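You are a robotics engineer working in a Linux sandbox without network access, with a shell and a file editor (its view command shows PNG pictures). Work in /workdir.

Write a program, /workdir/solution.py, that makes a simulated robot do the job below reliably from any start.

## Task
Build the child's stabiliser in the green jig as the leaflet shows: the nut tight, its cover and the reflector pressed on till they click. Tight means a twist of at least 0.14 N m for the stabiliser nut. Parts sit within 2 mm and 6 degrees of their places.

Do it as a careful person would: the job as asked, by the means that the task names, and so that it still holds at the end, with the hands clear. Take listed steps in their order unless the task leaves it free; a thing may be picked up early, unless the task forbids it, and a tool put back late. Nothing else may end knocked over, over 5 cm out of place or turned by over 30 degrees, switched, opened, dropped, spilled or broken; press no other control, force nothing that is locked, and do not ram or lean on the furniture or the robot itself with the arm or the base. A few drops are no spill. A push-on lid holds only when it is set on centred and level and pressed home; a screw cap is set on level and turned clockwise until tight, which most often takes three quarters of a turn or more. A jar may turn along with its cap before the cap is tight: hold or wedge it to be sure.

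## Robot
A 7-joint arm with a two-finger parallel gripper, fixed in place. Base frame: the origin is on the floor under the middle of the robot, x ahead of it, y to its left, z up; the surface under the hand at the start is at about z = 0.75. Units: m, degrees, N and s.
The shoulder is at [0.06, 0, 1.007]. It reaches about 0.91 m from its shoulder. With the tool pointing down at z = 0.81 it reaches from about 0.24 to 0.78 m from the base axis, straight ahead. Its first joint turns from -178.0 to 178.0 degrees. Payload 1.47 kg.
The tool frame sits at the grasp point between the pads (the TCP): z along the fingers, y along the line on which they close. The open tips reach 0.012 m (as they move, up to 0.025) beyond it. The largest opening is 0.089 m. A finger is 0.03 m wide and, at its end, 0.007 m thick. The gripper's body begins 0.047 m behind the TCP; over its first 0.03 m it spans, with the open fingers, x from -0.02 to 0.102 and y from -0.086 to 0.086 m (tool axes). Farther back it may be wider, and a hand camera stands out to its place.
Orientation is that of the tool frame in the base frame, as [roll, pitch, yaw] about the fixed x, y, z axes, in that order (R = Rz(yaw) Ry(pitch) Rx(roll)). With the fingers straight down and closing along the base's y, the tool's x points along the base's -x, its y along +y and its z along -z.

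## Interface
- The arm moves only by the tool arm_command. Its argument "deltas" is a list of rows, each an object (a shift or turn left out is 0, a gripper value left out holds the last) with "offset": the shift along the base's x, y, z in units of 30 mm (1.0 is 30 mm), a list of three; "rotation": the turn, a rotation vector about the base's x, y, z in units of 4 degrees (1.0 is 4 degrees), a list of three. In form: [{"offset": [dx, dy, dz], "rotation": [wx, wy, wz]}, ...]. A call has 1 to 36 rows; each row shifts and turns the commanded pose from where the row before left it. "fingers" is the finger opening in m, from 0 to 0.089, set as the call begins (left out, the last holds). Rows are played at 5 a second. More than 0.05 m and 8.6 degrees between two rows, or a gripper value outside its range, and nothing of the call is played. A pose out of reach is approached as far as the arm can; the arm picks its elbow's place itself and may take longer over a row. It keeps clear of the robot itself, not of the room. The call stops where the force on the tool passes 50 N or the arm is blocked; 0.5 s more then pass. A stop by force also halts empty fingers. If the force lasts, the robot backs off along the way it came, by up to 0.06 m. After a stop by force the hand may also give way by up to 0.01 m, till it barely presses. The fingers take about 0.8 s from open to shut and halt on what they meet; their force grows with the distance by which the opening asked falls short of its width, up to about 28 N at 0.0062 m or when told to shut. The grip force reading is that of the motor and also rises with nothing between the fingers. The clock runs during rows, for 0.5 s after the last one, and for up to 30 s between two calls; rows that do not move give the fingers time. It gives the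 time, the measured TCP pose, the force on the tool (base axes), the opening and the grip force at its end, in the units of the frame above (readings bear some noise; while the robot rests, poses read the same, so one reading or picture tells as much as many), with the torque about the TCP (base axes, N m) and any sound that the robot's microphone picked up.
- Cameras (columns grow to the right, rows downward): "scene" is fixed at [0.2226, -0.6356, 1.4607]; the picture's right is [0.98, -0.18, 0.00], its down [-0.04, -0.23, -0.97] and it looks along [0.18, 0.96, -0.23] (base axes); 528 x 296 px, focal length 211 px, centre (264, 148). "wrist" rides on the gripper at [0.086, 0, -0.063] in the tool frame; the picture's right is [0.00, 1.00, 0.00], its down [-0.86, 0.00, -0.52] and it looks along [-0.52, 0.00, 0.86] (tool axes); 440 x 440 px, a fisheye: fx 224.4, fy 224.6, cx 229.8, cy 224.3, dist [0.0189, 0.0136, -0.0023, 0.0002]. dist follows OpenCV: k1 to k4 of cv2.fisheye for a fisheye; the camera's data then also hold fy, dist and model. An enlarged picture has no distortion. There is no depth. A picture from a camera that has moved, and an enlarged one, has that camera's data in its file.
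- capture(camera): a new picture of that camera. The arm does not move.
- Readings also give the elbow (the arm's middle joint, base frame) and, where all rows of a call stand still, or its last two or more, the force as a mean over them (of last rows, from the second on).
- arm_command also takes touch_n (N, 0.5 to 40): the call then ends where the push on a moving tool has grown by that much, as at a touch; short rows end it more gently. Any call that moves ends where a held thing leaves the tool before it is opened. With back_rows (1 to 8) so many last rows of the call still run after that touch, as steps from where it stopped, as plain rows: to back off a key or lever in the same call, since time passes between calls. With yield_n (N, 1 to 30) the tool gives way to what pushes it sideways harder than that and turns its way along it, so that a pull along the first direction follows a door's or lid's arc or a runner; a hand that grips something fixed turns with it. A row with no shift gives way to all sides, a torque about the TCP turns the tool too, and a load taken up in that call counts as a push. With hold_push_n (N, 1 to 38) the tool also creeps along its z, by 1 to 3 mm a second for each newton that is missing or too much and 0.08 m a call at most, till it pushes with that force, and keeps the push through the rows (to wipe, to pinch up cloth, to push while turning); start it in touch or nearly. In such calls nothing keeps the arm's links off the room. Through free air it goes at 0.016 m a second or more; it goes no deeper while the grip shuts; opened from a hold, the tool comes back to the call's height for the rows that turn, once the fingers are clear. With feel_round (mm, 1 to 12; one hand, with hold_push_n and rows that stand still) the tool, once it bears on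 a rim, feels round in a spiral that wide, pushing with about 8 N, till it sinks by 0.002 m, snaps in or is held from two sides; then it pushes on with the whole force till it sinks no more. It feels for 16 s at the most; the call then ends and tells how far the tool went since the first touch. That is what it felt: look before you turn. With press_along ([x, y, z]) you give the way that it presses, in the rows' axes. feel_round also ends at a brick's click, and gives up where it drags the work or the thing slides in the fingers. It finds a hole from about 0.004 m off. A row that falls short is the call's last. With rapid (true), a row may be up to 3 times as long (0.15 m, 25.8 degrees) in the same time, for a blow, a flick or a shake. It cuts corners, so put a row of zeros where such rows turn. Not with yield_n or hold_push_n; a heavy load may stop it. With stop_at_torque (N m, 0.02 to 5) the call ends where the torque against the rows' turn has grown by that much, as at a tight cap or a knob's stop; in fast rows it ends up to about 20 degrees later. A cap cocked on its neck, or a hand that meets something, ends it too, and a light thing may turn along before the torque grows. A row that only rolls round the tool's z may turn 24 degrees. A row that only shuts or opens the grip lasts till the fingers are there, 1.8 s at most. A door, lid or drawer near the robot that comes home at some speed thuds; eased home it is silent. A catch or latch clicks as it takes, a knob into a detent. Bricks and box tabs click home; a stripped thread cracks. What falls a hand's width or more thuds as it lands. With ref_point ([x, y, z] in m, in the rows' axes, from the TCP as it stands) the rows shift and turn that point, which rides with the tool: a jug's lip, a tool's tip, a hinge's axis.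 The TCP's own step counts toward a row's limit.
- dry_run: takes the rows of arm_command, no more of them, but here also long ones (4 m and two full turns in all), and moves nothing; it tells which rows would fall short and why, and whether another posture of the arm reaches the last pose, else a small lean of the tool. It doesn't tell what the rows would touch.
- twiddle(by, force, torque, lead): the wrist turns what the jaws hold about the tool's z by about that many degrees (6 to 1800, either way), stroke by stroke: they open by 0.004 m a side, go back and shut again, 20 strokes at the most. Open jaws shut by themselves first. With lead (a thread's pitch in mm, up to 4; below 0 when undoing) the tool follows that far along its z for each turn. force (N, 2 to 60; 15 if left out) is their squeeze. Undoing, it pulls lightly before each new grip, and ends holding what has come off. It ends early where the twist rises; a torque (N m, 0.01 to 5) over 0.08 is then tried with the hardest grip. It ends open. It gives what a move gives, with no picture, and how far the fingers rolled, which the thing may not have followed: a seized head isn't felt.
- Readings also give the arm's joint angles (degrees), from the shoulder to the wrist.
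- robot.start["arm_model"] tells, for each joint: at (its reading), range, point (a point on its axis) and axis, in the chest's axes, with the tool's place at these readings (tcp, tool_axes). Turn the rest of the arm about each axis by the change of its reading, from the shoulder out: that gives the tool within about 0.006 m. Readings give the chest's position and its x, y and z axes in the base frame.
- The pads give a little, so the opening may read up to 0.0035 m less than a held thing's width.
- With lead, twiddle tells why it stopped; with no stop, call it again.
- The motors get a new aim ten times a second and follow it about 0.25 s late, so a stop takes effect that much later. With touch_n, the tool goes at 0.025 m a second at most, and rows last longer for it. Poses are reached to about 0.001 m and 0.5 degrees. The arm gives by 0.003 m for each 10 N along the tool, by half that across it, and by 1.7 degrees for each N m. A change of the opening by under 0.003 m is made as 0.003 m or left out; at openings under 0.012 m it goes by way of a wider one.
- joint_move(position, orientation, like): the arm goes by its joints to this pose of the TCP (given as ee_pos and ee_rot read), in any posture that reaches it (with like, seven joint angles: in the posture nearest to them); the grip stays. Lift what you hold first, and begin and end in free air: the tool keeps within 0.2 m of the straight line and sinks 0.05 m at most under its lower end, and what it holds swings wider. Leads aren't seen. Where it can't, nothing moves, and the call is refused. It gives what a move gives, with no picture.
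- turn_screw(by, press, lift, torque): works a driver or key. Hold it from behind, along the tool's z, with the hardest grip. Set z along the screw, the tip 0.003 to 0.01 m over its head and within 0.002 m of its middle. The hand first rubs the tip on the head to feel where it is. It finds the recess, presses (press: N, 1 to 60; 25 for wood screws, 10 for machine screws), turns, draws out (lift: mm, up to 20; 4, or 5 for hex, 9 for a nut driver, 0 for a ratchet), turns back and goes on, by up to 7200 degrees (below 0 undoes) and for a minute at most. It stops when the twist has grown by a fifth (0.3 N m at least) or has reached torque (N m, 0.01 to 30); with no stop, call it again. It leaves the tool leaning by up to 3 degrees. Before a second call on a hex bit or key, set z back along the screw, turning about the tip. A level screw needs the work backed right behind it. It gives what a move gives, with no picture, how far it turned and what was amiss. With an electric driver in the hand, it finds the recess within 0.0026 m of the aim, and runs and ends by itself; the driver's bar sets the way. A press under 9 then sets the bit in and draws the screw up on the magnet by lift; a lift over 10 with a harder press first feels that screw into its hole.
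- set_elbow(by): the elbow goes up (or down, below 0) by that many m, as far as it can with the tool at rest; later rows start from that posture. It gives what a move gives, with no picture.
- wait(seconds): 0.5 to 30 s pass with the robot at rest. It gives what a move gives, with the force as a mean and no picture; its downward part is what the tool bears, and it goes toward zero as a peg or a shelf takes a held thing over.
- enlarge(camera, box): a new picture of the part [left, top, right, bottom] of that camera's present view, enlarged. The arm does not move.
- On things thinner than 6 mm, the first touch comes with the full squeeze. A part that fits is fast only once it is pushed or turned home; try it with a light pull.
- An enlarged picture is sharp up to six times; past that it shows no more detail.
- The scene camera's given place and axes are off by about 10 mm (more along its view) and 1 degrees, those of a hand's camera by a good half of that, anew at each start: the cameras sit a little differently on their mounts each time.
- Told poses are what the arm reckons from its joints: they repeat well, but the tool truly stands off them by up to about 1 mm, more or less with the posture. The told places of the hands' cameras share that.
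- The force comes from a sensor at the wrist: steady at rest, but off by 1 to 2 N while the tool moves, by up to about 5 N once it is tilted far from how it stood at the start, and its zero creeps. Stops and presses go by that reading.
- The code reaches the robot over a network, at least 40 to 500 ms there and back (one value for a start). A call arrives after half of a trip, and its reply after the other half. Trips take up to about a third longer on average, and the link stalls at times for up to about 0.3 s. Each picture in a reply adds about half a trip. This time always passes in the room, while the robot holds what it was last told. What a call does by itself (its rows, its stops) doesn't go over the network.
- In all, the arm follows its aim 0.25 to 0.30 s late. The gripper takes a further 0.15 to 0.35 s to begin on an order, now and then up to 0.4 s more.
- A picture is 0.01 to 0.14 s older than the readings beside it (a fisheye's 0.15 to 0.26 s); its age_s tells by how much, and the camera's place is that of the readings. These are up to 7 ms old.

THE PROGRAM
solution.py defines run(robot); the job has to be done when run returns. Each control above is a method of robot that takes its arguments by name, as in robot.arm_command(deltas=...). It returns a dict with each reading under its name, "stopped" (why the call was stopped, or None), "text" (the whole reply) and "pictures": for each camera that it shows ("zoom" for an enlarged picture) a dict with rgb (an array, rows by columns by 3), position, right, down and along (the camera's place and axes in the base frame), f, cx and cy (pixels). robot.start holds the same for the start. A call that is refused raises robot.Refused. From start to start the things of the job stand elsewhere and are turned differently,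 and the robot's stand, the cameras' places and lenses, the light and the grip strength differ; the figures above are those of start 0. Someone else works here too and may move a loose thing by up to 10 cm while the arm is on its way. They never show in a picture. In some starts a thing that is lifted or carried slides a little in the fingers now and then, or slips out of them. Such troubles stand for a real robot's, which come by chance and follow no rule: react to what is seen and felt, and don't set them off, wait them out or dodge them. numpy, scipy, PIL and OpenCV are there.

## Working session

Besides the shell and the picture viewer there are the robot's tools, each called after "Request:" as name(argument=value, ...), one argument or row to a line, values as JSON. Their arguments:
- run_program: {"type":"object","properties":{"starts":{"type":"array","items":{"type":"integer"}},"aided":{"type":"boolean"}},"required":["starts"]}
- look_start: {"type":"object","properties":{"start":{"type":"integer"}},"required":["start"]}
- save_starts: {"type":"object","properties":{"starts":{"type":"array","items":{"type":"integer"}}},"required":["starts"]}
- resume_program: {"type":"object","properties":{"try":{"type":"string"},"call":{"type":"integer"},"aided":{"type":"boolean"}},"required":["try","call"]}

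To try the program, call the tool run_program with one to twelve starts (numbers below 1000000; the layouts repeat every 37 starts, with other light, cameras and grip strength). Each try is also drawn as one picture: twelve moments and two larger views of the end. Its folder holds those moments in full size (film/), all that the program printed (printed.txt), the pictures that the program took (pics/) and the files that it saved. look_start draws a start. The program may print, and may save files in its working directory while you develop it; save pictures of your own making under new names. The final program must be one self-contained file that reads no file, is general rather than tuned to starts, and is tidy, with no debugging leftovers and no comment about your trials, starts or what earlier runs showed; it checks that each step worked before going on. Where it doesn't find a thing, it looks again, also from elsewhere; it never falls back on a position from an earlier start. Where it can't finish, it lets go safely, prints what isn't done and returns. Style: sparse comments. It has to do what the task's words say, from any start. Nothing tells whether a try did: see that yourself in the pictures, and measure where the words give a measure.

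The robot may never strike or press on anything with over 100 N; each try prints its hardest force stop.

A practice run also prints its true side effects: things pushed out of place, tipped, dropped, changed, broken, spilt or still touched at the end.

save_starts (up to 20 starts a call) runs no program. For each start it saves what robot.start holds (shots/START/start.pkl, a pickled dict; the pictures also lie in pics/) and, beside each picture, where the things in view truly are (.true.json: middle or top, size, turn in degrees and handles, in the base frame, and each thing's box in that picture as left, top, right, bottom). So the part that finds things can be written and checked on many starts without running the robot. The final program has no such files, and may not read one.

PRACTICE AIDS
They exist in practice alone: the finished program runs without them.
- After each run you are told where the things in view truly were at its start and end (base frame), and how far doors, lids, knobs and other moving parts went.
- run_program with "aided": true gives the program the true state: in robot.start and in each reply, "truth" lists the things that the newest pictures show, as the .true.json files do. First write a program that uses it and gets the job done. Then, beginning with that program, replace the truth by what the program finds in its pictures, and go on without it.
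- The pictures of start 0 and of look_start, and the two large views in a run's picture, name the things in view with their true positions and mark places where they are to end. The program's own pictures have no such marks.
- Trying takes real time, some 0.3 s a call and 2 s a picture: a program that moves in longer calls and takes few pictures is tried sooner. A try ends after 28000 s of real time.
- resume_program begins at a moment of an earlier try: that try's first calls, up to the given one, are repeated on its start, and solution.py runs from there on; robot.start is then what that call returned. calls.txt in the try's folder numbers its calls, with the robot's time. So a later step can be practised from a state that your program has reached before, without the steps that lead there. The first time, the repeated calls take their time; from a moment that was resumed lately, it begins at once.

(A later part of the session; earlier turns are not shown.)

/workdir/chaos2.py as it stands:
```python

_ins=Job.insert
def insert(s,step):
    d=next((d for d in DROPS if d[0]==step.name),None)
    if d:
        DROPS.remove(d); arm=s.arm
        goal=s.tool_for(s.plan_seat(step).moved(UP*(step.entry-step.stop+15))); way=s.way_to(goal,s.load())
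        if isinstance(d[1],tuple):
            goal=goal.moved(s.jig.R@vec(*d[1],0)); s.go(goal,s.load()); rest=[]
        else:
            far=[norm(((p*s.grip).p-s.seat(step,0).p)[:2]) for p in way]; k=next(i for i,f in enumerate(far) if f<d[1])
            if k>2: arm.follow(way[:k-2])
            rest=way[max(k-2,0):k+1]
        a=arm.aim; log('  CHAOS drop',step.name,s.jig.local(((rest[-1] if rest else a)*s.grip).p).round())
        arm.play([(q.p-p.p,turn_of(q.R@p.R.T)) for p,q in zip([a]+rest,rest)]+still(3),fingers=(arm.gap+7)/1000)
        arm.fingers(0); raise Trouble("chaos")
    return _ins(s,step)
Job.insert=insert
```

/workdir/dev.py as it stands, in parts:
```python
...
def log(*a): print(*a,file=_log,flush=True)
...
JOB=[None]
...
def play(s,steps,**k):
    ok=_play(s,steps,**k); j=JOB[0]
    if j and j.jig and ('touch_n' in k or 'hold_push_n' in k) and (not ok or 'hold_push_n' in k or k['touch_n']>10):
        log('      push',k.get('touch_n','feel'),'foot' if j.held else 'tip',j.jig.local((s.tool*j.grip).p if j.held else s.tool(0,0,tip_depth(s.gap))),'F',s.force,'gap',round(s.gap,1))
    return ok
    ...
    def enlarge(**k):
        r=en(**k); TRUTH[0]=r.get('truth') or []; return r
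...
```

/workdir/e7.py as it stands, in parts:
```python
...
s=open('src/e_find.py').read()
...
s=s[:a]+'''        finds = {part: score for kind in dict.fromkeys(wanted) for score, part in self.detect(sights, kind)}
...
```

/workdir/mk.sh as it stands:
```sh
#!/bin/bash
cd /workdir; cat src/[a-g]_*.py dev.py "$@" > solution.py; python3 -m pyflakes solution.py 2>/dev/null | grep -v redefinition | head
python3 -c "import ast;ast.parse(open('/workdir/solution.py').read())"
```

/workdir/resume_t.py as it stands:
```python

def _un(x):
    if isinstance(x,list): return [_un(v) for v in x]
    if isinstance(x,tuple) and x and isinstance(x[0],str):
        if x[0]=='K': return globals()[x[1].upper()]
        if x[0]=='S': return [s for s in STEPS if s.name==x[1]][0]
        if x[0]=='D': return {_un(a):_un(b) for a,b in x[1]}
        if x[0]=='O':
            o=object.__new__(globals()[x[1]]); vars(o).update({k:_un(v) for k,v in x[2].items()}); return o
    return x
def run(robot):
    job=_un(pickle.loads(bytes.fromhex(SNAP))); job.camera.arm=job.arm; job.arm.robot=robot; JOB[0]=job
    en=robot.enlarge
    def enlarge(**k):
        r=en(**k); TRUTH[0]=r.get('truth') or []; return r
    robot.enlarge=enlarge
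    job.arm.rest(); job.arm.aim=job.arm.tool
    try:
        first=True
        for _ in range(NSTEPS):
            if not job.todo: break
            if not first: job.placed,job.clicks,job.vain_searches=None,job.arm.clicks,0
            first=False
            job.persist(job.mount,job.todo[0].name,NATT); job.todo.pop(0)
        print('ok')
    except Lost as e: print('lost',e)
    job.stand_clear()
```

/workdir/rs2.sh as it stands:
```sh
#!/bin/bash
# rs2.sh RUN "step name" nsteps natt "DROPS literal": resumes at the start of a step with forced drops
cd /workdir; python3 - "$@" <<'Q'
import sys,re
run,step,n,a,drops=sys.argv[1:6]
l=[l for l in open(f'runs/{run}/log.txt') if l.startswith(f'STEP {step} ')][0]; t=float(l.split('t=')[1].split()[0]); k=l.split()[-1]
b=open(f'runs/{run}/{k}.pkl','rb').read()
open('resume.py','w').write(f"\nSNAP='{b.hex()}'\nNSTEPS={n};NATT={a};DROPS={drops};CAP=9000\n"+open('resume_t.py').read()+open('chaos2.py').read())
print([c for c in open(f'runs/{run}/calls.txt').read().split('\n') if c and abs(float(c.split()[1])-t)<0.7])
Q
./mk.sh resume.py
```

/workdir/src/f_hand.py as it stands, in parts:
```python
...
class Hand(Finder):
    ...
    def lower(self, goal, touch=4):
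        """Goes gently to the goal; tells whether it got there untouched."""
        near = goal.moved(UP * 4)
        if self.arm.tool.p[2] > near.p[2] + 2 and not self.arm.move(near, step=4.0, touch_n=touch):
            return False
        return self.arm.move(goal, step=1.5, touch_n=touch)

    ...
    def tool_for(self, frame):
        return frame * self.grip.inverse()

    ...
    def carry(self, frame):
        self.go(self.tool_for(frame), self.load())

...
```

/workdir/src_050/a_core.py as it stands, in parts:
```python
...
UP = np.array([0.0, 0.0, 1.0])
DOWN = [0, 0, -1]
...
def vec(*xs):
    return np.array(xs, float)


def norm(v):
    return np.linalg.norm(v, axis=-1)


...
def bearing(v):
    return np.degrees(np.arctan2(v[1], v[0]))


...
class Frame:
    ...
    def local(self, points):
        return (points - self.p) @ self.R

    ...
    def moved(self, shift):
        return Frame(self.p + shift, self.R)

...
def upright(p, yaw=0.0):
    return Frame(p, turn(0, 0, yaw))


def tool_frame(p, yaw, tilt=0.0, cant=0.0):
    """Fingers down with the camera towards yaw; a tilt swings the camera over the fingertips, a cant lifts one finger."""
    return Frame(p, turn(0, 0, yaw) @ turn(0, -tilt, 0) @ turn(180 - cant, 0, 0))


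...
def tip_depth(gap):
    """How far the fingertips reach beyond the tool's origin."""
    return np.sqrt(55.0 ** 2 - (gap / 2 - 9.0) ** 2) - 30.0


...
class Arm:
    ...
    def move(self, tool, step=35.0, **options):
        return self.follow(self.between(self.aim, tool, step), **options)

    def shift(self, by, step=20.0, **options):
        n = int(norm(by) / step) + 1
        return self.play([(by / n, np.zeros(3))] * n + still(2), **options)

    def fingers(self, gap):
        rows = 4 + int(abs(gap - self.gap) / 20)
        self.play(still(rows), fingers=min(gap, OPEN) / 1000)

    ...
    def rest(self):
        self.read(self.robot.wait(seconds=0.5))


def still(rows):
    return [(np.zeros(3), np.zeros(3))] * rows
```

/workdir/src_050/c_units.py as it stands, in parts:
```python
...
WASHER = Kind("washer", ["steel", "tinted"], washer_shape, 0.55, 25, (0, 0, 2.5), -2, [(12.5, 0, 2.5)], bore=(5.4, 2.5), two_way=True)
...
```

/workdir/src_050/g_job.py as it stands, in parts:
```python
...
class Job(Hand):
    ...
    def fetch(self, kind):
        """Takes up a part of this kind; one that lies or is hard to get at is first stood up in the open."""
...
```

```bash
cd /workdir && cat > ex1.py <<'E'

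def run(robot):
    job=_un(pickle.loads(bytes.fromhex(SNAP))); job.camera.arm=job.arm; job.arm.robot=robot; JOB[0]=job; s=job; arm=s.arm
    arm.rest(); arm.aim=arm.tool
    def where():
        r=robot.enlarge(camera='wrist',box=[60,60,400,400])
        t=[x for x in r['truth'] if x['name']=='stabiliser washer']
        x=min(t,key=lambda x:norm(vec(*x['centre'])*1e3-arm.tool.p)); return vec(*x['centre'])*1e3,x['tilt'],r['pictures']['zoom']['rgb']
    s.fetch(WASHER); spot=s.jig(-135,-60,0); F=upright(spot,(arm.tool*s.grip).yaw)
    s.carry(F.moved(UP*15)); s.lower(s.tool_for(F.moved(-UP*5)),3); arm.fingers(45); arm.shift(UP*30); s.held=None
    yaw=arm.tool.yaw; p,_,_=where()
    base=bearing(spot-arm.shoulder)
    for k,(gap,push,tilt,a,close) in enumerate(VARIANTS):
        arm.fingers(gap)
        yaw=s.jig.yaw+70+10*(k%5)
        R=tool_frame(p,yaw,tilt).R; low=vec(-15*np.sign(tilt),0,tip_depth(gap))
        tool=Frame(p+upright((0,0,0),yaw)(a,0,0)-R@vec(low[0],0,tip_depth(25)),R); tool=tool.moved(UP*(s.level-tool(low)[2]))
        arm.move(tool.moved(UP*20)); s.lower(tool.moved(-UP*5),4); z0=arm.tool(low)[2]-s.level; f0=arm.force[2]
        if push: arm.play(still(8),hold_push_n=push,press_along=DOWN)
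        z1=arm.tool(low)[2]-s.level; f1=arm.force[2]; pre=arm.tool.local(p)-(0,0,tip_depth(25))
        [arm.fingers(c) for c in close]; g1=arm.gap; name=' G%.0f'%arm.reply['grasp_force']; name=name+(' STOP '+arm.reply['stopped'][:60] if arm.reply['stopped'] else ''); z2=arm.tool(low)[2]-s.level; f2=arm.force[2]
        ok=arm.shift(UP*20,step=2.5)
        if arm.gap>20: ok=ok and arm.shift(s.jig.R[:,0]*40) and arm.shift(-s.jig.R[:,0]*40)
        q,t,img=where(); loc=arm.tool.local(q)-(0,0,tip_depth(25)); held=q[2]>s.level+8
        log(gap,push,tilt,a,close,pre.round(1),f'| z {z0:.1f} {z1:.1f} {z2:.1f} F {f0:.1f} {f1:.1f} {f2:.1f} gap {g1:.1f} {arm.gap:.1f}','HELD' if held else 'lost',loc.round(1) if held else (q-p).round(1),t,name)
        if held:
            cv2.imwrite(f'h{k}.jpg',img[...,::-1])
            arm.shift((spot-q)*(1,1,0)); arm.shift(-UP*30,step=2,touch_n=3); arm.fingers(45); arm.shift(UP*30); q,t,_=where()
        p=q
VARIANTS=[(32,push,t,a,(0,)) for push in (0,3,0,3,0,3) for t,a in ((60,0.5),(60,2),(60,3.5),(50,0.5),(50,2),(40,0),(40,1.5))]
E
./rs2.sh 052_start63 "second washer" 1 12 "[]"; ./mk.sh resume.py ex1.py
```

```text
['139 332.9 s wait']
```

Request:
resume_program(
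  try="052_start63",
  call=139,
  aided=true,
)

```text
start 63: the program ran to its end; ended at 1226 s after 457 calls; force stops 0; side effects: none; picture: runs/059_start63/film.png
truly, at the start (base frame, m): stabiliser axle bolt middle [0.416, 0.289, 0.782], turned -111.0 degrees; stabiliser washer middle [0.581, 0.177, 0.771], turned -55.0 degrees; brass wheel bush middle [0.503, 0.367, 0.767], turned -71.0 degrees; pink stabiliser wheel middle [0.236, 0.626, 0.766], turned 40.0 degrees; stabiliser washer middle [0.607, 0.14, 0.771], turned -55.0 degrees; white stabiliser leg middle [0.643, 0.205, 0.79], turned -45.0 degrees; stabiliser washer middle [0.633, 0.103, 0.771], turned -55.0 degrees; stabiliser nut middle [0.427, 0.654, 0.754], turned -3.0 degrees; black nut cover middle [0.264, 0.521, 0.759], turned 51.0 degrees; round orange reflector middle [0.468, 0.217, 0.757], turned 2.0 degrees; stabiliser leaflet middle [0.592, 0.464, 0.883], turned -45.0 degrees
truly, at the end (base frame, m): stabiliser axle bolt middle [0.424, 0.382, 0.794], turned -45.0 degrees; brass wheel bush middle [0.424, 0.381, 0.788], turned 173.0 degrees; pink stabiliser wheel middle [0.424, 0.381, 0.788], turned 45.0 degrees; stabiliser washer middle [0.29, 0.432, 0.751], turned -7.0 degrees; white stabiliser leg middle [0.643, 0.205, 0.79], turned -45.0 degrees; stabiliser nut middle [0.427, 0.654, 0.754], turned -3.0 degrees; black nut cover middle [0.264, 0.521, 0.759], turned 51.0 degrees; round orange reflector middle [0.468, 0.217, 0.757], turned 2.0 degrees; stabiliser leaflet middle [0.592, 0.464, 0.883], turned -45.0 degrees; washer peg board middle [0.607, 0.14, 0.762], turned -55.0 degrees; leg rest middle [0.639, 0.209, 0.778], turned -45.0 degrees
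```

```bash
cd /workdir && r=$(ls -d runs/* | tail -1); echo $r; grep -hE "HELD|lost" $r/log.txt | sort -s -k3,4 -n | cut -c1-190
```

```text
runs/059_start63
32 0 40 0 (0,) [-14.3  -0.4  -0.1] | z 1.4 1.4 1.6 F 0.6 0.6 0.6 gap 23.7 23.7 HELD [-14.2  -0.8  -0.1] 0  G28
32 0 40 1.5 (0,) [-15.2   0.2  -1.2] | z 1.1 1.1 2.9 F 0.9 0.9 3.6 gap 0.0 0.0 lost [ 1. -2.  0.] 0  G22
32 3 40 0 (0,) [-15.1  -1.5  -1.1] | z 1.1 1.1 1.3 F 0.4 4.2 5.0 gap 23.7 23.7 HELD [-15.3  -0.9  -0.5] 0  G28
32 3 40 1.5 (0,) [-15.3  -0.6  -1.1] | z 1.4 1.3 3.0 F -0.1 4.5 7.6 gap 0.0 0.0 lost [ 4. -4.  0.] 0  G22
32 0 40 0 (0,) [-14.7  -0.1  -0.4] | z 1.4 1.4 3.1 F 0.2 0.2 3.5 gap 0.0 0.0 lost [0. 4. 0.] 0  G22
32 0 40 1.5 (0,) [-15.6  -0.6  -1.6] | z 1.1 1.1 3.1 F 0.6 0.6 1.3 gap 0.0 0.0 lost [ 0. -2.  0.] 0  G23 STOP stopped in row 1: the held thing left the tool; the commande
32 3 40 0 (0,) [-14.4   0.7  -0.4] | z 1.3 1.2 3.0 F 0.5 2.6 6.0 gap 0.0 0.0 lost [1. 4. 0.] 0  G22
32 3 40 1.5 (0,) [-15.    0.7  -1. ] | z 1.2 1.1 1.4 F 0.5 4.4 4.4 gap 24.1 24.1 HELD [-15.4  -0.9  -0.7] 1  G27
32 0 40 0 (0,) [-14.8  -0.1  -0.7] | z 1.2 1.2 3.1 F 0.3 0.3 3.7 gap 0.0 0.0 lost [ 4. -1.  0.] 0  G22
32 0 40 1.5 (0,) [-16.    0.1  -1.5] | z 1.4 1.4 2.5 F 0.1 0.1 2.6 gap 0.0 0.0 lost [-2.  1.  0.] 0  G22
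32 3 40 0 (0,) [-14.9   0.1  -0.7] | z 1.2 1.3 1.5 F 0.4 4.9 4.8 gap 24.1 24.1 HELD [-14.7  -0.1  -0.2] 0  G26
32 3 40 1.5 (0,) [-15.7  -0.4  -1.3] | z 1.3 1.3 1.5 F 0.6 4.8 5.1 gap 24.4 0.0 lost [ 3. -3.  0.] 0  G28
32 0 50 0.5 (0,) [-15.3  -0.2  -1.4] | z 1.2 1.2 1.5 F 0.1 0.1 0.6 gap 23.7 23.7 HELD [-15.   -0.6  -0.9] 0  G28
32 0 50 2 (0,) [-15.6   0.5  -2. ] | z 1.1 1.1 1.5 F 0.2 0.2 1.1 gap 24.1 24.1 HELD [-15.6  -0.8  -1.3] 1  G28
32 3 50 0.5 (0,) [-14.5   0.5  -0. ] | z 1.4 1.4 1.1 F 0.5 2.5 0.4 gap 0.0 0.0 lost [15.  9.  0.] 0  G23 STOP stopped in row 1: the held thing left the tool; the commande
32 3 50 2 (0,) [-16.   -0.1  -1.8] | z 1.5 1.4 1.8 F 0.7 2.7 3.4 gap 24.1 24.1 HELD [-15.1  -0.7  -1.6] 1  G28
32 0 50 0.5 (0,) [-15.1   0.2  -0.9] | z 1.3 1.3 1.5 F 0.2 0.2 0.4 gap 24.1 24.1 HELD [-14.6  -0.7  -1.3] 0  G28
32 0 50 2 (0,) [-15.9   0.2  -2.2] | z 1.1 1.1 1.4 F 0.1 0.1 0.5 gap 24.1 24.1 HELD [-15.9  -0.9  -1.8] 0  G28
32 3 50 0.5 (0,) [-15.   -0.   -1.2] | z 1.1 1.1 1.3 F 0.0 4.1 4.8 gap 24.4 11.5 lost [4. 0. 0.] 0  G26
32 3 50 2 (0,) [-16.2   0.5  -1.8] | z 1.7 1.6 1.8 F 0.5 4.5 4.8 gap 24.1 24.1 HELD [-16.1  -0.3  -1.7] 0  G28
32 0 50 0.5 (0,) [-15.    0.4  -0.8] | z 1.3 1.3 1.8 F 0.5 0.5 1.9 gap 24.4 0.0 lost [ 1. -1.  0.] 0  G28
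32 0 50 2 (0,) [-16.1  -0.5  -1.9] | z 1.4 1.4 3.3 F 0.1 0.1 0.7 gap 0.0 0.0 lost [ 3. -1.  0.] 0  G22 STOP stopped in row 1: the held thing left the tool; the commande
32 3 50 0.5 (0,) [-14.5   0.3  -0.5] | z 1.1 1.2 0.9 F 0.4 2.6 2.0 gap 0.0 0.0 lost [ 7. 11.  0.] 0  G23 STOP stopped in row 1: the held thing left the tool; the commande
32 3 50 2 (0,) [-15.6  -0.6  -1.6] | z 1.3 1.2 1.5 F 0.6 2.8 3.1 gap 24.1 24.1 HELD [-15.4  -0.4  -1.9] 0  G28
32 0 60 0.5 (0,) [-14.8  -0.8  -0.5] | z 1.4 1.4 1.6 F 0.8 0.8 0.8 gap 24.1 24.1 HELD [-14.4  -0.7  -0.5] 0  G28
32 0 60 2 (0,) [-15.6   0.4  -1.9] | z 1.4 1.4 1.6 F 0.2 0.2 0.6 gap 24.8 24.8 HELD [-15.3  -0.4  -2.6] 0  G28
32 0 60 3.5 (0,) [-16.7  -0.4  -3.3] | z 1.6 1.6 1.8 F 0.5 0.5 0.5 gap 24.1 24.1 HELD [-16.3  -0.1  -3.9] 0  G28
32 3 60 0.5 (0,) [-14.4  -0.8  -0. ] | z 1.3 1.2 1.0 F 0.2 2.6 2.6 gap 0.0 0.0 lost [ 8. 11.  0.] 0  G23
32 3 60 2 (0,) [-15.5  -0.   -1.4] | z 1.5 1.5 1.1 F 0.3 4.5 0.8 gap 0.0 0.0 lost [ 8. 13.  0.] 0  G24 STOP stopped in row 1: the held thing left the tool; the commande
32 3 60 3.5 (0,) [-16.5  -0.7  -3.1] | z 1.6 1.5 1.7 F 0.5 3.8 3.9 gap 24.4 24.4 HELD [-16.7  -0.4  -3.2] 0  G27
32 0 60 0.5 (0,) [-14.8  -0.1  -0.8] | z 1.3 1.3 1.5 F 0.3 0.3 0.6 gap 24.4 24.4 HELD [-14.3   0.   -0.9] 0  G28
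32 0 60 2 (0,) [-15.3   0.4  -1.9] | z 1.1 1.1 1.3 F 0.0 0.0 0.3 gap 24.1 24.1 HELD [-14.7  -0.8  -2. ] 0  G28
32 0 60 3.5 (0,) [-16.1  -0.1  -3.3] | z 1.1 1.1 3.4 F 0.2 0.2 3.9 gap 0.0 0.0 lost [-5.  0.  0.] 0  G22
32 3 60 0.5 (0,) [-14.9   0.1  -0.8] | z 1.3 1.4 1.2 F 0.3 2.3 0.5 gap 0.0 0.0 lost [11.  7.  0.] 0  G21 STOP stopped in row 1: the held thing left the tool; the commande
32 3 60 2 (0,) [-15.7  -0.7  -2. ] | z 1.5 1.4 1.6 F 0.2 4.3 2.9 gap 23.7 23.7 HELD [-15.3  -1.   -1.9] 0  G28
32 3 60 3.5 (0,) [-16.3  -0.2  -3.5] | z 1.3 1.2 1.5 F 0.0 4.3 3.0 gap 24.1 24.1 HELD [-17.   -1.5  -4.5] 1  G28
32 0 60 0.5 (0,) [-15.   -0.1  -1.1] | z 1.3 1.3 1.6 F 0.1 0.1 1.1 gap 23.7 23.7 HELD [-14.8  -0.7  -0.2] 1  G28
32 0 60 2 (0,) [-15.6  -0.5  -1.9] | z 1.4 1.4 1.9 F 0.5 0.5 2.1 gap 24.4 24.1 HELD [-16.2  -0.7  -2.3] 1  G28
32 0 60 3.5 (0,) [-16.4  -0.2  -3.4] | z 1.3 1.3 1.7 F 0.2 0.2 0.8 gap 24.1 24.1 HELD [-15.4  -0.9  -3.1] 0  G28
32 3 60 0.5 (0,) [-14.7  -0.   -0.6] | z 1.3 1.2 1.0 F 0.4 2.7 2.8 gap 0.0 0.0 lost [12.  6.  0.] 0  G23
32 3 60 2 (0,) [-15.9  -0.4  -2.5] | z 1.4 1.3 1.5 F 0.2 2.5 3.1 gap 23.7 23.7 HELD [-15.9  -1.   -3.6] 0  G28
32 3 60 3.5 (0,) [-16.4   0.3  -3.7] | z 1.2 1.2 1.4 F 0.6 4.4 4.3 gap 24.4 24.1 HELD [-16.5  -1.2  -3.9] 0  G28
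```

```bash
cd /workdir && cat src/d_site.py; cat resume_t.py
```

```text
# ---------------------------------------------------------------- the workplace

class Site:
    """What stands where, and how the hand gets round it."""

    def __init__(self, robot):
        self.arm = Arm(robot)
        self.camera = Camera(self.arm)
        self.level = 750.0
        self.jig = self.leaflet = self.bench_tint = None
        self.loose = []
        self.built = []
        self.stands = []
        self.clutter = self.bulk = np.zeros((0, 3))

    # -- keeping clear

    def screens(self):
        """What may hide a loose part."""
        boxes = [box.at(part.frame) for part in self.built if part.kind is not WHEEL for box in part.kind.boxes]
        return [SHEET.at(self.leaflet * SHEET_SLOPE), POST.at(self.jig)] + boxes

    def obstacles(self, without=()):
        points = [self.leaflet(LEAFLET_POINTS), self.jig(JIG_POINTS), self.bulk] + [box.skin() for box in self.stands]
        return np.vstack(points + [part.points() for part in self.loose + self.built if part not in without])

    def clearance(self, tool, gap, points, load=()):
        """The least distance, up to 25, from the hand and what it holds to the points and the bench."""
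        middles, halves = half_hand(round(gap))
        heights = tool(middles)[:, 2] - halves @ np.abs(tool.R[2]) - self.level
        heights[:2] += 10
        least = min(25, heights.min(), norm(points - self.arm.wrist_point(tool)).min(initial=200) - 65)
        local = tool.local(points)
        near = local[(np.abs(local - (23, 0, -138)) < (105, 105, 185)).all(1)]
        near[:, 1] = np.abs(near[:, 1])
        least = box_distance(near[:, None], middles, halves).min(initial=least)
        for box in load:
            height = tool(box.frame(box.middle))[2] - box.half @ np.abs(tool.R[2] @ box.frame.R) - self.level
            least = min(height, box.distance(local).min(initial=least))
        return least

    def peril(self, tool, box):
        """Grows with the chance that a thing which slips here rolls off the bench."""
        _, inward, height = self.jig.local(tool(box.frame(box.middle)))
        scatter = 12 + max(height - 35, 0)
        return scatter / (scatter + max(inward - BENCH_FRONT, 0))

    def route(self, start, goal, load, points):
        """A way to the goal that rises only where something is in the way, or None. A load is kept low and away from the edge."""
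        arm, ends, step = self.arm, [start, goal], 20 if load else 26
        room = [self.clearance(end, arm.gap, points, load) - 1.5 for end in ends]

        def free(pose):
            need = [r + 0.2 * norm((pose.p - end.p)[:2]) + 0.3 * norm(turn_of(pose.R @ end.R.T)) for r, end in zip(room, ends)]
            if min(norm((pose.p - end.p)[:2]) for end in ends) < 1:
                need = [n - np.clip(r - 2, 0, 14) for n, r in zip(need, room)]
            return (arm.reaches(pose, 16) or any(norm((pose.p - end.p)[:2]) < 30 and abs(wrap(pose.yaw - end.yaw)) < 30 for end in ends)) \
                and self.clearance(pose, arm.gap, points, load) > min(14, *need)

        def lifted(pose, z):
            return pose if any(pose is end and z == end.p[2] for end in ends) else arm.pulled_in(pose.moved(UP * (z - pose.p[2])))

        def lowest(pose):
            floor = min(end.p[2] for end in ends) if load and pose not in ends else pose.p[2]
            return next((z for z in np.arange(floor, self.level + 450, 7) if pose in ends or free(lifted(pose, z))), np.inf)

        ways = []
        for front in (np.inf, 0, -30, -50, -70) if load else (np.inf, 0, -50):
            stops = [start] + [end.moved(self.jig.R[:, 1] * (front - self.jig.local(end.p)[1]))
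                               for end in ends if self.jig.local(end.p)[1] > front + 10] + [goal]
            track = [start] + [pose for a, b in zip(stops, stops[1:]) for pose in arm.between(a, b, step)]
            heights, k = np.array([lowest(pose) for pose in track]), np.arange(len(track))
            heights = (heights - 1.5 * step * np.maximum(np.abs(k - k[:, None]) - 1, 0)).max(1)
            for extra in (0, 15, 40, 80) if np.isfinite(heights).all() else ():
                stops = [start] + [lifted(pose, z + extra) for pose, z in zip(track, heights)] + [goal]
                way = [pose for a, b in zip(stops, stops[1:]) for pose in arm.between(a, b, step + 1, 8.3)]
                if all(free(pose) for pose in way):
                    ways.append((sum(self.peril(pose, load[0]) if load else 4 for pose in way) + (not load) * max(pose.p[2] for pose in way), way))
                    break
        return min(ways, key=lambda way: way[0])[1] if ways else None

    def way_out(self, end, load, points):
        """The poses of a short move from the end to where the hand has room to rise."""
        arm = self.arm
        need = min(self.clearance(end, arm.gap, points, load) - 1.5, 4)
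        for length, swing, rise, heading in product((0, 25, 50, 80, 120), (0, 25, -25, 50, -50), (20, 0, 60), range(0, 360, 30)):
            out = arm.pulled_in(Frame(upright(end.p, heading)(length, 0, rise), turn(0, 0, swing) @ end.R))
            if (length or not heading) and arm.reaches(out, 16) \
                    and all(self.clearance(arm.pulled_in(out.moved(UP * up)), arm.gap, points, load) > 16 for up in range(0, 300, 20)):
                way = arm.between(end, out, 8, 4)
                if all(self.clearance(pose, arm.gap, points, load) > need for pose in way):
                    return [end] + way
        raise Trouble("the hand is hemmed in")

    def way_to(self, goal, load=()):
        points = np.vstack([self.obstacles(), self.clutter])
        if self.clearance(goal, self.arm.gap, points, load) < -0.5:
            raise Trouble("something is in the hand's way")
        way = self.route(self.arm.tool, goal, load, points)
        if way:
            return way
        first, last = (self.way_out(end, load, points) for end in (self.arm.tool, goal))
        way = self.route(first[-1], last[-1], load, points)
        if not way:
            raise Trouble("there is no free way for the hand")
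        return first[1:] + way + last[-2::-1]

    def go(self, goal, load=()):
        arm = self.arm
        if not load and arm.tangled():
            arm.shift(UP * max(5, self.level + 330 - arm.tool.p[2]))
            self.swing_over(self.jig(0, -60, 0))
        way = self.way_to(goal, load)
        rows = 7 if max(tool_angles(pose)[1] for pose in way) > 40 else 34
        for k in range(0, len(way), rows):
            arm.raise_elbow()
            if not arm.follow(way[k:k + rows]):
                break
        if norm(arm.tool.p - goal.p) + norm(turn_of(arm.tool.R @ goal.R.T)) > 8 or arm.reply["stopped"]:
            raise Trouble("the move ended early")

    def viewpoint(self, point, height, aside=(0, 0, 0)):
        """A pose from which the camera looks down on the point."""
        arm, mount, points = self.arm, self.camera.mount, self.obstacles()
        over, options = upright(point + UP * height + aside, bearing(point - arm.shoulder)), []
        for pull, side, roll, tilt in product(range(0, 281, 35), (0, 60, -60), range(-135, 136, 30), (0, 15, 30)):
            eye = over(-pull, side, 0)
            R = tool_frame(eye, over.yaw - roll, tilt).R
            tool = Frame(eye - R @ mount.p, R)
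            sight = tool.R.T @ (point - eye)
            off_best = np.degrees(np.arccos(sight @ turn(0, -16, 0)[:, 2] / norm(sight)))
            if off_best < 32 and arm.reaches(tool):
                options.append((pull + 2 * abs(side) + 3 * off_best + 0.3 * abs(arm.wrist_roll(tool) - arm.wrist_roll(arm.tool)), len(options), eye, tool))
        for screens in (self.screens(), self.screens()[:1]):
            for _, _, eye, tool in sorted(options):
                if not any(box.hides(eye, point, 8) for box in screens) and self.clearance(tool, arm.gap, points) > 20:
                    return tool
        raise Trouble("there is no place to look from")

    # -- finding the jig

    def find_jig(self):
        arm, camera = self.arm, self.camera
        arm.shift(UP * max(5, self.level + 370 - arm.tool.p[2]), fingers=OPEN / 1000)
        first = np.clip(bearing(arm.tool.p - arm.shoulder), -60, 60)
        headings = sorted(np.arange(-100, 101, 40), key=lambda h: abs(h - first))
        for heading in [first] + headings:
            self.swing_over(upright(arm.shoulder, heading)(420, 0, 0))
            plate = spot_jig(camera.wide(), self.level)
            if plate is None:
                continue
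            self.swing_over(plate.p)
            wide = camera.wide()
            plate = spot_jig(wide, self.level)
            if plate is None:
                continue
            view = camera.close(plate.p, 125)
            ways = [search(view, jig_shape, spins(plate * upright((-63 * side, 0, 0), 90 - 90 * side), range(-4, 5)), grid_of(12, 1))
                    for side in (1, -1)]
            sockets = [fit([view], socket_shape, way, (3, 3, 5, 0, 0, 2), (2, 1))[1] for way in ways]
            self.jig = fit([view], jig_shape, ways[int(np.argmax(sockets))], (3, 3, 5, 0, 0, 2), (2, 1))[0]
            if max(sockets) > 0.5:
                self.read_bench(wide)
                self.find_leaflet(wide)
                return
        raise Trouble("the jig was not found")

    def swing_over(self, point):
        out = point - self.arm.shoulder
        spot = upright((*self.arm.shoulder[:2], self.level + 360), bearing(out))(np.clip(np.hypot(*out[:2]) - 60, 340, 520), 0, 0)
        self.arm.swing_to(tool_frame(spot, bearing(out), 20))
        self.arm.rest()

    def read_bench(self, view):
        strip = ground(self.jig(0, -60, 0), self.jig.yaw, 180, 25, 5)
        self.bench_tint = np.median(np.array(tints(view.sample(view.smooth, view.project(strip))))[:, view.shows(strip)], axis=1)

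    def find_leaflet(self, view):
        self.leaflet = spot_leaflet(view, self.leaflet or self.jig * upright((60, 120, 0)), self.bench_tint, 130, 27)
        if self.leaflet is None:
            raise Trouble("the leaflet was not found")

    def calibrate(self):
        """Finds the jig's place and the camera's mount error together, from views all round."""
        views, points = [], self.obstacles()
        stations = [(60, 10, (30, -50, 210), 125), (120, 0, (0, -30, 160), 70), (180, 28, (10, 0, 170), 70),
                    (180, 0, (0, 0, 135), 60), (180, -18, (20, -10, 200), 125), (235, 0, (0, -10, 140), 60),
                    (-50, 0, (-20, -30, 170), 70), (0, 20, (-40, -30, 170), 70)]
        poses = [(tool_frame(self.jig(place), self.jig.yaw + yaw, tilt), radius) for yaw, tilt, place, radius in stations]
        for tool, radius in sorted(poses, key=lambda pose: self.arm.wrist_roll(pose[0])):
            if self.arm.reaches(tool) and self.clearance(tool, self.arm.gap, points) > 22:
                self.go(tool)
                views.append(self.camera.close(self.jig(radius - 55, 0, 12), radius))
        if len(views) < 4:
            raise Trouble("too few views of the jig")
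        seen = []
        for view in views:
            way = search(view, jig_shape, spins(self.jig, range(-2, 3)), grid_of(20, 0.8))
            seen.append(fit([view], jig_shape, way, (3, 3, 6, 1, 1, 2), (2.5, 1.2, 0.6))[0])

        def unpack(x):
            return (self.jig.moved(x[:3]) * upright((0, 0, 0), x[3]), Frame(x[4:7], turn(*x[7:])))

        x = np.zeros(10)
        for reach in (1.0, 0.6, 0.4, 0.3):
            pairs = [match(view, jig_shape, way, reach) for view, way in zip(views, seen)]

            def misses(x):
                jig, error = unpack(x)
                return np.concatenate([softened(miss(jig, view.told * error), reach) * weight
                                       for view, (miss, weight) in zip(views, pairs)] + [x[4:7] / 20, x[7:] / 3])

            x = least_squares(misses, x, method="lm").x
            jig, error = unpack(x)
            for view in views:
                view.eye = view.told * error
            seen = [fit([view], jig_shape, jig, (0.4, 0.4, 0.4, 0, 0, 0), (0.6,))[0] for view in views]
        self.jig, self.camera.error, self.level = jig, error, jig.p[2]
        self.leaflet = self.leaflet.moved(UP * (self.level - self.leaflet.p[2]))
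        if np.median([norm(way.p - jig.p) for way in seen]) > 0.8:
            raise Trouble("the views of the jig do not agree")



def _un(x):
    if isinstance(x,list): return [_un(v) for v in x]
    if isinstance(x,tuple) and x and isinstance(x[0],str):
        if x[0]=='K': return globals()[x[1].upper()]
        if x[0]=='S': return [s for s in STEPS if s.name==x[1]][0]
        if x[0]=='D': return {_un(a):_un(b) for a,b in x[1]}
        if x[0]=='O':
            o=object.__new__(globals()[x[1]]); vars(o).update({k:_un(v) for k,v in x[2].items()}); return o
    return x
def run(robot):
    job=_un(pickle.loads(bytes.fromhex(SNAP))); job.camera.arm=job.arm; job.arm.robot=robot; JOB[0]=job
    en=robot.enlarge
    def enlarge(**k):
        r=en(**k); TRUTH[0]=r.get('truth') or []; return r
    robot.enlarge=enlarge
    job.arm.rest(); job.arm.aim=job.arm.tool
    try:
        first=True
        for _ in range(NSTEPS):
            if not job.todo: break
            if not first: job.placed,job.clicks,job.vain_searches=None,job.arm.clicks,0
            first=False
            job.persist(job.mount,job.todo[0].name,NATT); job.todo.pop(0)
        print('ok')
    except Lost as e: print('lost',e)
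    job.stand_clear()
```

```bash
cd /workdir && cat src/c_units.py
```

```text
# A part's frame lies at the foot of its axis.
def bolt_shape(eye):
    head = hexagon(16.9, 6.4)
    head = head[~Box((-5, 5), (-5, 5), (6.4, 65)).hides(eye, head[:, :3])]
    return np.vstack([head, circles(eye, (4.0, 65, 90), (4.85, 64.1, 0)), flanks(4.9, 42, 62, eye)])


def washer_shape(eye):
    """The chamfers can be told from the rims only from the side."""
    if eye[2] > 0.93 * norm(eye):
        return circles(eye, (12.4, 2.3, 90), (5.5, 2.3, 90))
    return circles(eye, (12.0, 2.5, 90), (12.47, 1.9, 30), (12.47, 0.35, 0), (5.72, 2.5, 90), (5.33, 2.1, 150), (5.33, 0.35, 180))


def bush_shape(eye):
    return np.vstack([circles(eye, (5.28, 33.4, 135), (5.86, 34, 90), (7.1, 34, 90), (7.55, 33.5, 45), (7.55, 0.45, 0)), flanks(7.5, 8, 32, eye)])


def wheel_shape(eye):
    rim = ring(46.95, 21.0, 96)
    return np.vstack([ring(7.8, 32.8), ring(14.7, 33.0), rim[~Box((-14, 14), (-14, 14), (0, 33)).hides(eye, rim[:, :3])]])


def nut_shape(eye):
    return np.vstack([hexagon(16.9, 8.4), facing(hexagon(16.9, 0), eye), ring(5.3, 8.4, 32)])


def cover_shape(eye):
    return np.vstack([circles(eye, (11.95, 15.2, 180), (12.75, 0.4, 0)), flanks(12.85, 1, 13, eye)])


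def reflector_shape(eye):
    return circles(eye, (8.92, 15, 90), (10.62, 12.1, 32), (11.5, 11.65, 0), (11.5, 5.05, 0))


# The leg's frame lies under its bolt hole, with x towards the slot.
LEG_BEND = [(0, 0), (65, 0), (99, 36), (152, 36)]
REFLECTOR_HOLE = 42.0


def leg_shape(eye):
    edges = [ring(5.35, 4, 32), ring(2.8, 4, 16, x=REFLECTOR_HOLE), ring(12.9, 4, 24, 90, 270), ring(12.9, 40, 24, -90, 90, 152)]
    for (x0, z0), (x1, z1) in zip(LEG_BEND, LEG_BEND[1:]):
        edges += [line((x0, y, z0 + 4), (x1, y, z1 + 4), 16) for y in (-12.9, 12.9)]
    return np.vstack(edges)


LEG_BOXES = [Box((-13, 66), (-13, 13), (0, 4)), Box((97, 165), (-13, 13), (36, 40)),
             Box((0, 50), (-13, 13), (0, 4), Frame((65, 0, 0), turn(0, -46.6, 0)))]
LEG_REST = [Box((-8, 152), (-22, 22), (-20, -12)), Box((8, 32), (-22, 22), (-12, 0)), Box((122, 150), (-22, 22), (-12, 36))]
PEG_BOARD = [Box((-25, 25), (-25, 25), (-20, -10)), Box((-3, 3), (-3, 3), (-10, 4))]


class Kind:
    """A sort of part, made of drums or boxes; a period of 60 makes the first drum a hexagon. The fingers
    close to width round the point grip, and their lowest corner stays above low. It counts as seen when
    a picture shows the share bar of its outline."""

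    def __init__(self, name, stuffs, from_above, bar, width, grip, low, drums=(), boxes=(), bore=(0, 0), rims=(), period=0, two_way=False):
        self.name, self.stuffs, self.from_above, self.bar = name, stuffs, from_above, bar
        self.width, self.grip, self.low = width, vec(*grip), low
        self.drums, self.slabs, self.bore, self.period, self.two_way = drums, boxes, bore, period, two_way
        self.boxes = list(boxes) + [Box((-r, r), (-r, r), z) for r, *z in drums]
        self.body = np.vstack([box.skin() for box in boxes] + [drum(*size) for size in drums])
        self.middle = (self.body.min(0) + self.body.max(0)) / 2
        self.size = np.ptp(self.body, axis=0).max() / 2
        self.round = drums[period == 60:]
        edges = [ring(r, z, min(int(4 * r), 90)) for r, z in rims or [(r, z) for r, *ends in self.round for z in ends]]
        edges += [ring(bore[0], z, int(4 * bore[0])) for z in (0, bore[1])]
        if period == 60:
            radius, _, top = drums[0]
            edges += [hexagon(radius * 3 ** 0.5, z)[::2] for z in (0, top)]
            edges += [line(corner, corner + UP * top, 4) for corner in ring(radius, 0, 6)[:, :3]]
        if boxes:
            edges += [from_above(None), from_above(None) - (0, 0, 4, 0, 0, 0)]
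        self.edges = np.vstack(edges)

    def contains(self, points):
        r, z = np.hypot(points[..., 0], points[..., 1]), points[..., 2]
        inside = [(r < radius - (0.2, 1.4)[(radius, low, high) not in self.round]) & (z > low - 0.01) & (z < high + 0.01)
                  for radius, low, high in self.drums] + [box.distance(points) < -0.2 for box in self.slabs]
        return np.any(inside, 0) & ~((r < self.bore[0] + 0.1) & (z < self.bore[1] + 0.1))

    def outline(self, eye):
        """All the edges that the eye sees."""
        edges = np.vstack([self.edges] + [flanks(r, low, high, eye, int((high - low) / 2)) for r, low, high in self.round])
        way = (eye - self.middle) / norm(eye - self.middle)
        return edges[~self.contains(edges[:, None, :3] + np.geomspace(0.7, 2 * self.size, 16)[:, None] * way).any(1)]

    def shape(self, eye):
        """From above, only the edges that show best."""
        away = eye - self.grip
        return self.from_above(eye) if away[2] > 0.3 * norm(away) else self.outline(eye)


BOLT = Kind("bolt", ["steel", "tinted"], bolt_shape, 0.6, 10, (0, 0, 52), 34, [(9.8, 0, 6.4), (5, 6.4, 65)], period=60)
WASHER = Kind("washer", ["steel", "tinted"], washer_shape, 0.55, 25, (0, 0, 2.5), -2, [(12.5, 0, 2.5)], bore=(5.4, 2.5), two_way=True)
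BUSH = Kind("bush", ["brass"], bush_shape, 0.55, 15, (0, 0, 24), 10, [(7.5, 0, 34)], bore=(5.3, 34), two_way=True)
WHEEL = Kind("wheel", ["pink"], wheel_shape, 0.55, 30, (0, 0, 28), 21, [(58, 0, 21), (15, 21, 33)], bore=(7.8, 33))
# Between hub and rim the wheel is sunk.
RECESS, RECESS_FLOOR = 44.0, 13.8
WHEEL.body = np.vstack([WHEEL.body[norm(WHEEL.body[:, :2]) > RECESS], drum(15, RECESS_FLOOR, 33), ring(RECESS, 21, 120)[:, :3],
                        *(ring(r, RECESS_FLOOR, int(r))[:, :3] for r in (22, 30, 38))])
LEG = Kind("leg", ["steel"], leg_shape, 0.4, 26, (58, 0, 2), -7, boxes=LEG_BOXES, period=360)
NUT = Kind("nut", ["steel", "tinted"], nut_shape, 0.62, 17, (0, 0, 5.5), 1.6, [(9.8, 0, 8.4)], bore=(5.3, 8.4), period=60, two_way=True)
COVER = Kind("cover", ["black", "steel"], cover_shape, 0.7, 26, (0, 0, 9), 2, [(12.9, 0, 15), (1, 15, 18)], bore=(10.5, 14))
REFLECTOR = Kind("reflector", ["orange", "black", "steel"], reflector_shape, 0.7, 23, (0, 0, 10), 6, [(2.6, 0, 5), (11.5, 5, 12.2), (9.5, 12.2, 14.8)],
                 rims=[(2.5, 0), (11.5, 5.05), (11.5, 11.65), (10.62, 12.1), (8.92, 15)])


class Part:
    def __init__(self, kind, frame, fallen=False):
        self.kind, self.frame, self.fallen = kind, frame, fallen

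    @property
    def middle(self):
        return self.frame(self.kind.middle)

    def points(self):
        return self.frame(self.kind.body)


def colours(view, bench_tint, boxes):
    """Maps of how well each pixel of an enlarged picture shows each stuff, and of what is in sight."""
    red, yellow, light = (tint - bench for tint, bench in zip(tints(view.smooth), bench_tint))
    grey = ramp(red + yellow, -0.13, -0.25) * ramp(red, -0.36, -0.27) * ramp(red, 0.05, -0.03)
    maps = {"steel": grey * ramp(light, -0.85, -0.45), "black": grey * ramp(light, -0.25, -0.5),
            "pink": ramp(red, 0.1, 0.25) * ramp(yellow, -0.2, -0.35), "orange": ramp(red, 0.02, 0.1) * ramp(yellow, 0.26, 0.4),
            "brass": ramp(yellow, 0.15, 0.35) * ramp(red, 0.4, 0.3), "dark": ramp(light, -0.7, -1.3),
            "tinted": ramp(yellow, -0.08, -0.16) * ramp(red, 0.4, 0.28) * ramp(red, -0.42, -0.33) * ramp(light, -0.9, -0.6),
            "green": greenness(view), "bench": ramp(np.abs(red + yellow), 0.2, 0.1) * ramp(np.abs(red), 0.12, 0.07) * ramp(light, -1.1, -0.8)}
    maps.update({"no " + name: 1 - shade for name, shade in maps.items()})
    pixels = np.dstack(np.meshgrid(*[np.arange(2.0, size, 4) for size in view.rgb.shape[1::-1]]))
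    in_sight = cv2.erode(view.shows(view.eye.p + view.ray(pixels) * 2000, boxes, 3.0).astype(np.float32), np.ones((3, 3)))
    return maps, cv2.resize(in_sight, view.rgb.shape[1::-1])


def rings(z, *radii):
    return np.vstack([ring(r, z, 10)[:, :3] for r in radii])


def bars(x0, x1, y, z0, z1=None):
    return np.vstack([line((x0, side, z0), (x1, side, z0 if z1 is None else z1), 6)[:, :3] for side in (-y, y)])


# The stuffs that show above the spot where a part stands; the leg's spot lies under its flat end.
MARKS = {
    BOLT: [("steel", rings(65, 2)), ("steel", rings(6.4, 7)), ("no steel", rings(6, 14)), ("no steel", rings(65, 9))],
    WASHER: [("steel", rings(2.5, 7.5, 10.5)), ("no steel", rings(2.5, 3.5)), ("no steel", rings(2.5, 15.5))],
    BUSH: [("brass", rings(34, 6.3)), ("dark", rings(34, 3)), ("no dark", rings(34, 6.8)), ("no brass", rings(34, 11))],
    WHEEL: [("pink", rings(33, 11)), ("pink", rings(21, 44)), ("steel", rings(21, 52)), ("no pink", rings(21, 52))],
    LEG: [("steel", bars(-45, 15, 8, 4)), ("steel", bars(45, 110, 9, 40)), ("steel", bars(15, 49, 7, 4, 40)),
          ("no steel", bars(-50, 15, 18, 4)), ("no steel", bars(50, 110, 18, 40)),
          ("no steel", bars(66, 102, 1, 40)), ("no steel", rings(4, 2) - (50, 0, 0))],
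    NUT: [("steel", rings(8.4, 7)), ("no steel", rings(8.4, 3)), ("no steel", rings(8.4, 12))],
    COVER: [("black", rings(16, 4, 9)), ("no black", rings(12, 17))],
    REFLECTOR: [("orange", rings(15, 3, 8)), ("no orange", rings(15, 13))],
}


# The leans at which a part stays on level ground.
RESTS = {BOLT: (0, 94), WASHER: (0,), BUSH: (0, 90), WHEEL: (0,), LEG: (), NUT: (0, 90), COVER: (0, 90, 180), REFLECTOR: (0, 29, 180)}


class Sight:
    """An enlarged picture sorted into stuffs."""

    def __init__(self, view, bench_tint, boxes):
        self.view = view
        self.maps, self.in_sight = colours(view, bench_tint, boxes)

    def read(self, stuff, points):
        """How much of the stuff shows at the points, and whether they are in sight."""
        pixels = self.view.project(points)
        return self.view.sample(self.maps[stuff], pixels), self.view.sample(self.in_sight, pixels)

    def beside(self, known, margin):
        """A map of what is in sight and not among the known points."""
        image = self.in_sight.copy()
        radii = np.clip(margin * self.view.focal[0] / norm(known - self.view.eye.p), 1, 40).astype(int).tolist()
        for pixel, radius in zip(np.clip(self.view.project(known), -999, 999).astype(int).tolist(), radii):
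            cv2.circle(image, pixel, radius, 0, -1)
        return image

    def evidence(self, kind, known):
        """A map that is 1 where the part's stuff shows, -1 on plain ground and 0 on known things."""
        free = self.beside(known, 4)
        own = np.max([self.maps[stuff] * (self.in_sight if stuff in ("pink", "orange") else free) for stuff in kind.stuffs], 0)
        plain = np.max([self.maps[stuff] for stuff in ("bench", "green", "pink") if stuff not in kind.stuffs], 0)
        return (own - plain * (1 - own) * self.in_sight).astype(np.float32)

    def likeness(self, marks, spots, R):
        score, sure = np.ones(len(spots)), np.ones(len(spots))
        for stuff, points in marks:
            shade, seen = self.read(stuff, spots[:, None] + points @ R.T)
            score *= (shade * seen).sum(1) / (seen.sum(1) + 1e-6)
            sure = np.minimum(sure, ramp(seen.mean(1), 0.5, 0.9))
        return score, sure


def spot_parts(sights, kind, spots):
    """Scores and frames of the likeliest places of an upright part among the spots."""
    stuff, points = MARKS[kind][0]
    probe, headings, origin = (UP * 4, range(0, 360, 4), (-50, 0, 0)) if kind is LEG else (points[0], (0,), (0, 0, 0))
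    hints = [sight.read(stuff, spots + probe) for sight in sights]
    near = spots[sum(shade * seen for shade, seen in hints) > 0.3 * sum(seen for _, seen in hints) + 0.1][:30000]
    found = []
    for heading in headings if len(near) else ():
        scores, sure = np.moveaxis([sight.likeness(MARKS[kind], near, turn(0, 0, heading)) for sight in sights], 1, 0)
        score = (scores * sure).sum(0) / np.maximum(sure.sum(0), 1)
        for _ in range(5):
            best = score.argmax()
            if score[best] > 0.15:
                found.append((score[best], upright(near[best], heading) * Frame(origin)))
            score[norm(near - near[best]) < 15] = 0
    return sorted(found, key=lambda find: -find[0])


def blobs(sight, kind, known, level):
    """The places, at about that level, of patches that may be the part, and whether they are of its main stuff."""
    view, alike = sight.view, sight.evidence(kind, known) > 0.5
    for k, image in enumerate([alike & (sight.maps[stuff] > 0.5) for stuff in kind.stuffs] + [alike]):
        patches = cv2.morphologyEx(image.astype(np.uint8), cv2.MORPH_OPEN, np.ones((3, 3)))
        _, _, stats, middles = cv2.connectedComponentsWithStats(cv2.morphologyEx(patches, cv2.MORPH_CLOSE, np.ones((5, 5))))
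        for (_, _, wide, high, area), way in zip(stats[1:], view.ray(middles[1:])):
            point = view.eye.p + way * (level - view.eye.p[2]) / way[2]
            scale = view.scale(point)
            if area / scale ** 2 > 5 * kind.size and max(wide, high) / scale < 2.7 * kind.size + 4:
                yield point, k == 0


def attitudes(kind):
    """The turns in which a part may have come to lie."""
    if kind is LEG:
        return np.array([turn(0, 0, yaw) @ turn(0, pitch, 0) @ turn(roll, 0, 0)
                         for yaw, pitch, roll in product(range(0, 360, 5), range(-28, 29, 7), (0, 18, -18, 90, -90, 180))])
    lowest = 0.5 if kind is WHEEL else -0.3 if kind is BOLT else -0.1 if kind.two_way else -1
    leans = np.degrees(np.arccos(np.linspace(1, lowest, int(min(0.75 * kind.size ** 2, 600) * (1 - lowest)))))
    return np.array([turn(0, 0, 137.5 * k) @ turn(0, lean, 0) @ turn(0, 0, roll)
                     for k, lean in enumerate(leans) for roll in range(0, 60, 20 if kind is NUT else 60)])


def shader(sights, kind, known):
    """A function that tells how much points in space look like the part, in the mean of the views."""
    maps = [(sight.view, sight.evidence(kind, known)) for sight in sights]
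    return lambda points: np.mean([view.sample(image, view.project(points[None])) for view, image in maps], 0)[0]


def rough_poses(shade, kind, guess, level):
    """For each patch of space near the guess that looks like the part in all views, the frames that fill it best."""
    step, reach = 1.2 + kind.size / 30, kind.size + 22
    corner = vec(*guess[:2] - reach - 2 * kind.size, level - 2 * kind.size)
    shape = ((vec(*guess[:2] + reach + 2 * kind.size, level + 120 + 2 * kind.size) - corner) / step).astype(int)
    cells = corner + step * np.indices(shape).reshape(3, -1).T
    inside = (np.abs(cells - vec(*guess[:2], level + 60)) < (reach + kind.size, reach + kind.size, 64)).all(1)
    volume = np.full(len(cells), -1, np.float32)
    volume[inside] = np.concatenate([shade(chunk) for chunk in np.array_split(cells[inside], 40)])
    cells = cells[(volume > 0.55) & (norm((cells - guess)[:, :2]) < reach) & (cells[:, 2] > level)]
    strides, centre, turns = (shape[1] * shape[2], shape[2], 1), kind.body.mean(0), attitudes(kind)
    bodies = np.round((kind.body[::len(kind.body) // 60 + 1] - centre) @ turns.transpose(0, 2, 1) / step).astype(int) @ strides
    for _ in range(3):
        if len(cells) < 10:
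            return
        crowd = cKDTree(cells).query_ball_point(cells, min(kind.size, 12), return_length=True)
        middle = cells[np.argmax(crowd * np.exp(-(2 * norm((cells - guess)[:, :2]) / reach) ** 2))]
        for _ in range(6):
            middle = cells[norm(cells - middle) < 1.3 * kind.size].mean(0)
        cells = cells[norm(cells - middle) > 1.2 * kind.size]
        places = middle + cube_of(kind.size / 4 - 3, step)
        indices = np.round((places - corner) / step).astype(int) @ strides
        fills = np.array([volume[indices[:, None] + body].mean(1) for body in bodies]) - norm(places - middle) / kind.size / 10
        yield [Frame(places[fills[k].argmax()] - turns[k] @ centre, turns[k]) for k in np.argsort(-fills.max(1))[:200]]


def resting_poses(views, shade, kind, guess, boxes, floor):
    """For each way in which the part can rest on level ground, the frame near the guess that suits the views best."""
    spots = floor(guess + grid_of(kind.size / 2 + 22, 1.0))
    for lean in RESTS[kind]:
        turns = [turn(0, 0, yaw) @ turn(0, lean, 0) for yaw in (range(0, 360, 8) if lean % 180 else range(0, kind.period or 1, 8))]
        frames = [Frame(guess - R @ kind.middle * (1, 1, 0) - UP * (kind.body @ R[2]).min(), R) for R in turns]
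        shifts = spots - guess
        fills = np.mean([shade(point + shifts) for frame in frames[::9] for point in frame(kind.body[::len(kind.body) // 20])], 0)
        shifts = shifts[fills > 0.6 * fills.max()]
        if len(shifts):
            yield rank(views, kind.outline, frames, shifts, boxes, 0.6, 0.3)[0]


def find_pose(sights, kind, guess, known, boxes, floor):
    """The frame of a part that lies anyhow near the guess, from several views, and the share of its outline found."""
    views, shade = [sight.view for sight in sights], shader(sights, kind, known)
    fits, spin = [(0.0, 0.0, None)], 15 * bool(kind.period)

    def lens_agrees(sight, frame):
        front = frame.local(sight.view.eye.p)[2] > 10
        orange = sight.read("orange", frame(rings(14 if front else 5, 4, 8)))[0].mean()
        return orange if front else 1 - orange

    def judge(frame, slack, axes, bonus=1.0):
        frame, support = max((fit(views, kind.outline, frame, slack, reaches, boxes, axes)
                              for reaches in ((2.5, 1.5, 1.0, 0.6, 0.4), (0.8, 0.6, 0.5, 0.4))), key=lambda f: f[1])
        points = frame(kind.body)
        merit = (support - 0.25) * sum(len(view.outline(kind.outline, frame, boxes)) for view in views) * (0.6 + shade(points).mean())
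        height = (points - floor(points))[:, 2].min()
        borne = ramp(height, -12, -5) * ramp(min(height, cKDTree(known).query(points)[0].min()), 35, 22)
        borne *= ramp(max(view.shows(points, boxes[:1]).mean() for view in views), 0.6, 0.9)
        if kind is REFLECTOR:
            merit *= 0.2 + np.mean([lens_agrees(sight, frame) for sight in sights])
        fits.append((merit * bonus * borne, support * borne, frame))

    for frame in resting_poses(views, shade, kind, guess, boxes, floor):
        judge(frame, (3, 3, 0.15, 0, 0, 8 * bool(kind.period or frame.lean % 180 > 1)), np.eye(3), 1.25)
        judge(frame, (3, 3, 3, 10, 10, spin), frame.R)
    for frames in rough_poses(shade, kind, guess, floor(guess - 1000)[2]):
        if max(fits, key=lambda f: f[0])[1] > 0.65:
            break
        tried = []
        for frame in rank(views, kind.outline, frames, cube_of(6, 1.2), boxes, 0.8, 0.3):
            if len(tried) < 8 and all(norm(turn_of(frame.R @ other.R.T)) > 12 if kind is LEG else frame.R[:, 2] @ other.R[:, 2] < 0.985
                                      for other in tried):
                tried.append(frame)
                judge(frame, (3, 3, 3, 10, 10, spin), frame.R)
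    _, support, frame = max(fits, key=lambda f: f[0])
    if support and kind.two_way and frame.lean > 90:
        frame = frame * Frame(2 * kind.middle, turn(0, 180, 0))
    if support > 0.3 and frame.lean < 45:
        frame, support = max((frame, support), fit(views, kind.shape, frame, (1, 1, 1, 4, 4, spin / 5), (0.8, 0.5, 0.3), boxes, frame.R), key=lambda f: f[1])
    return frame, support and support * ramp(np.percentile(shade(frame(0.8 * kind.body + 0.2 * kind.middle)), 85), -0.1, 0.3)
```

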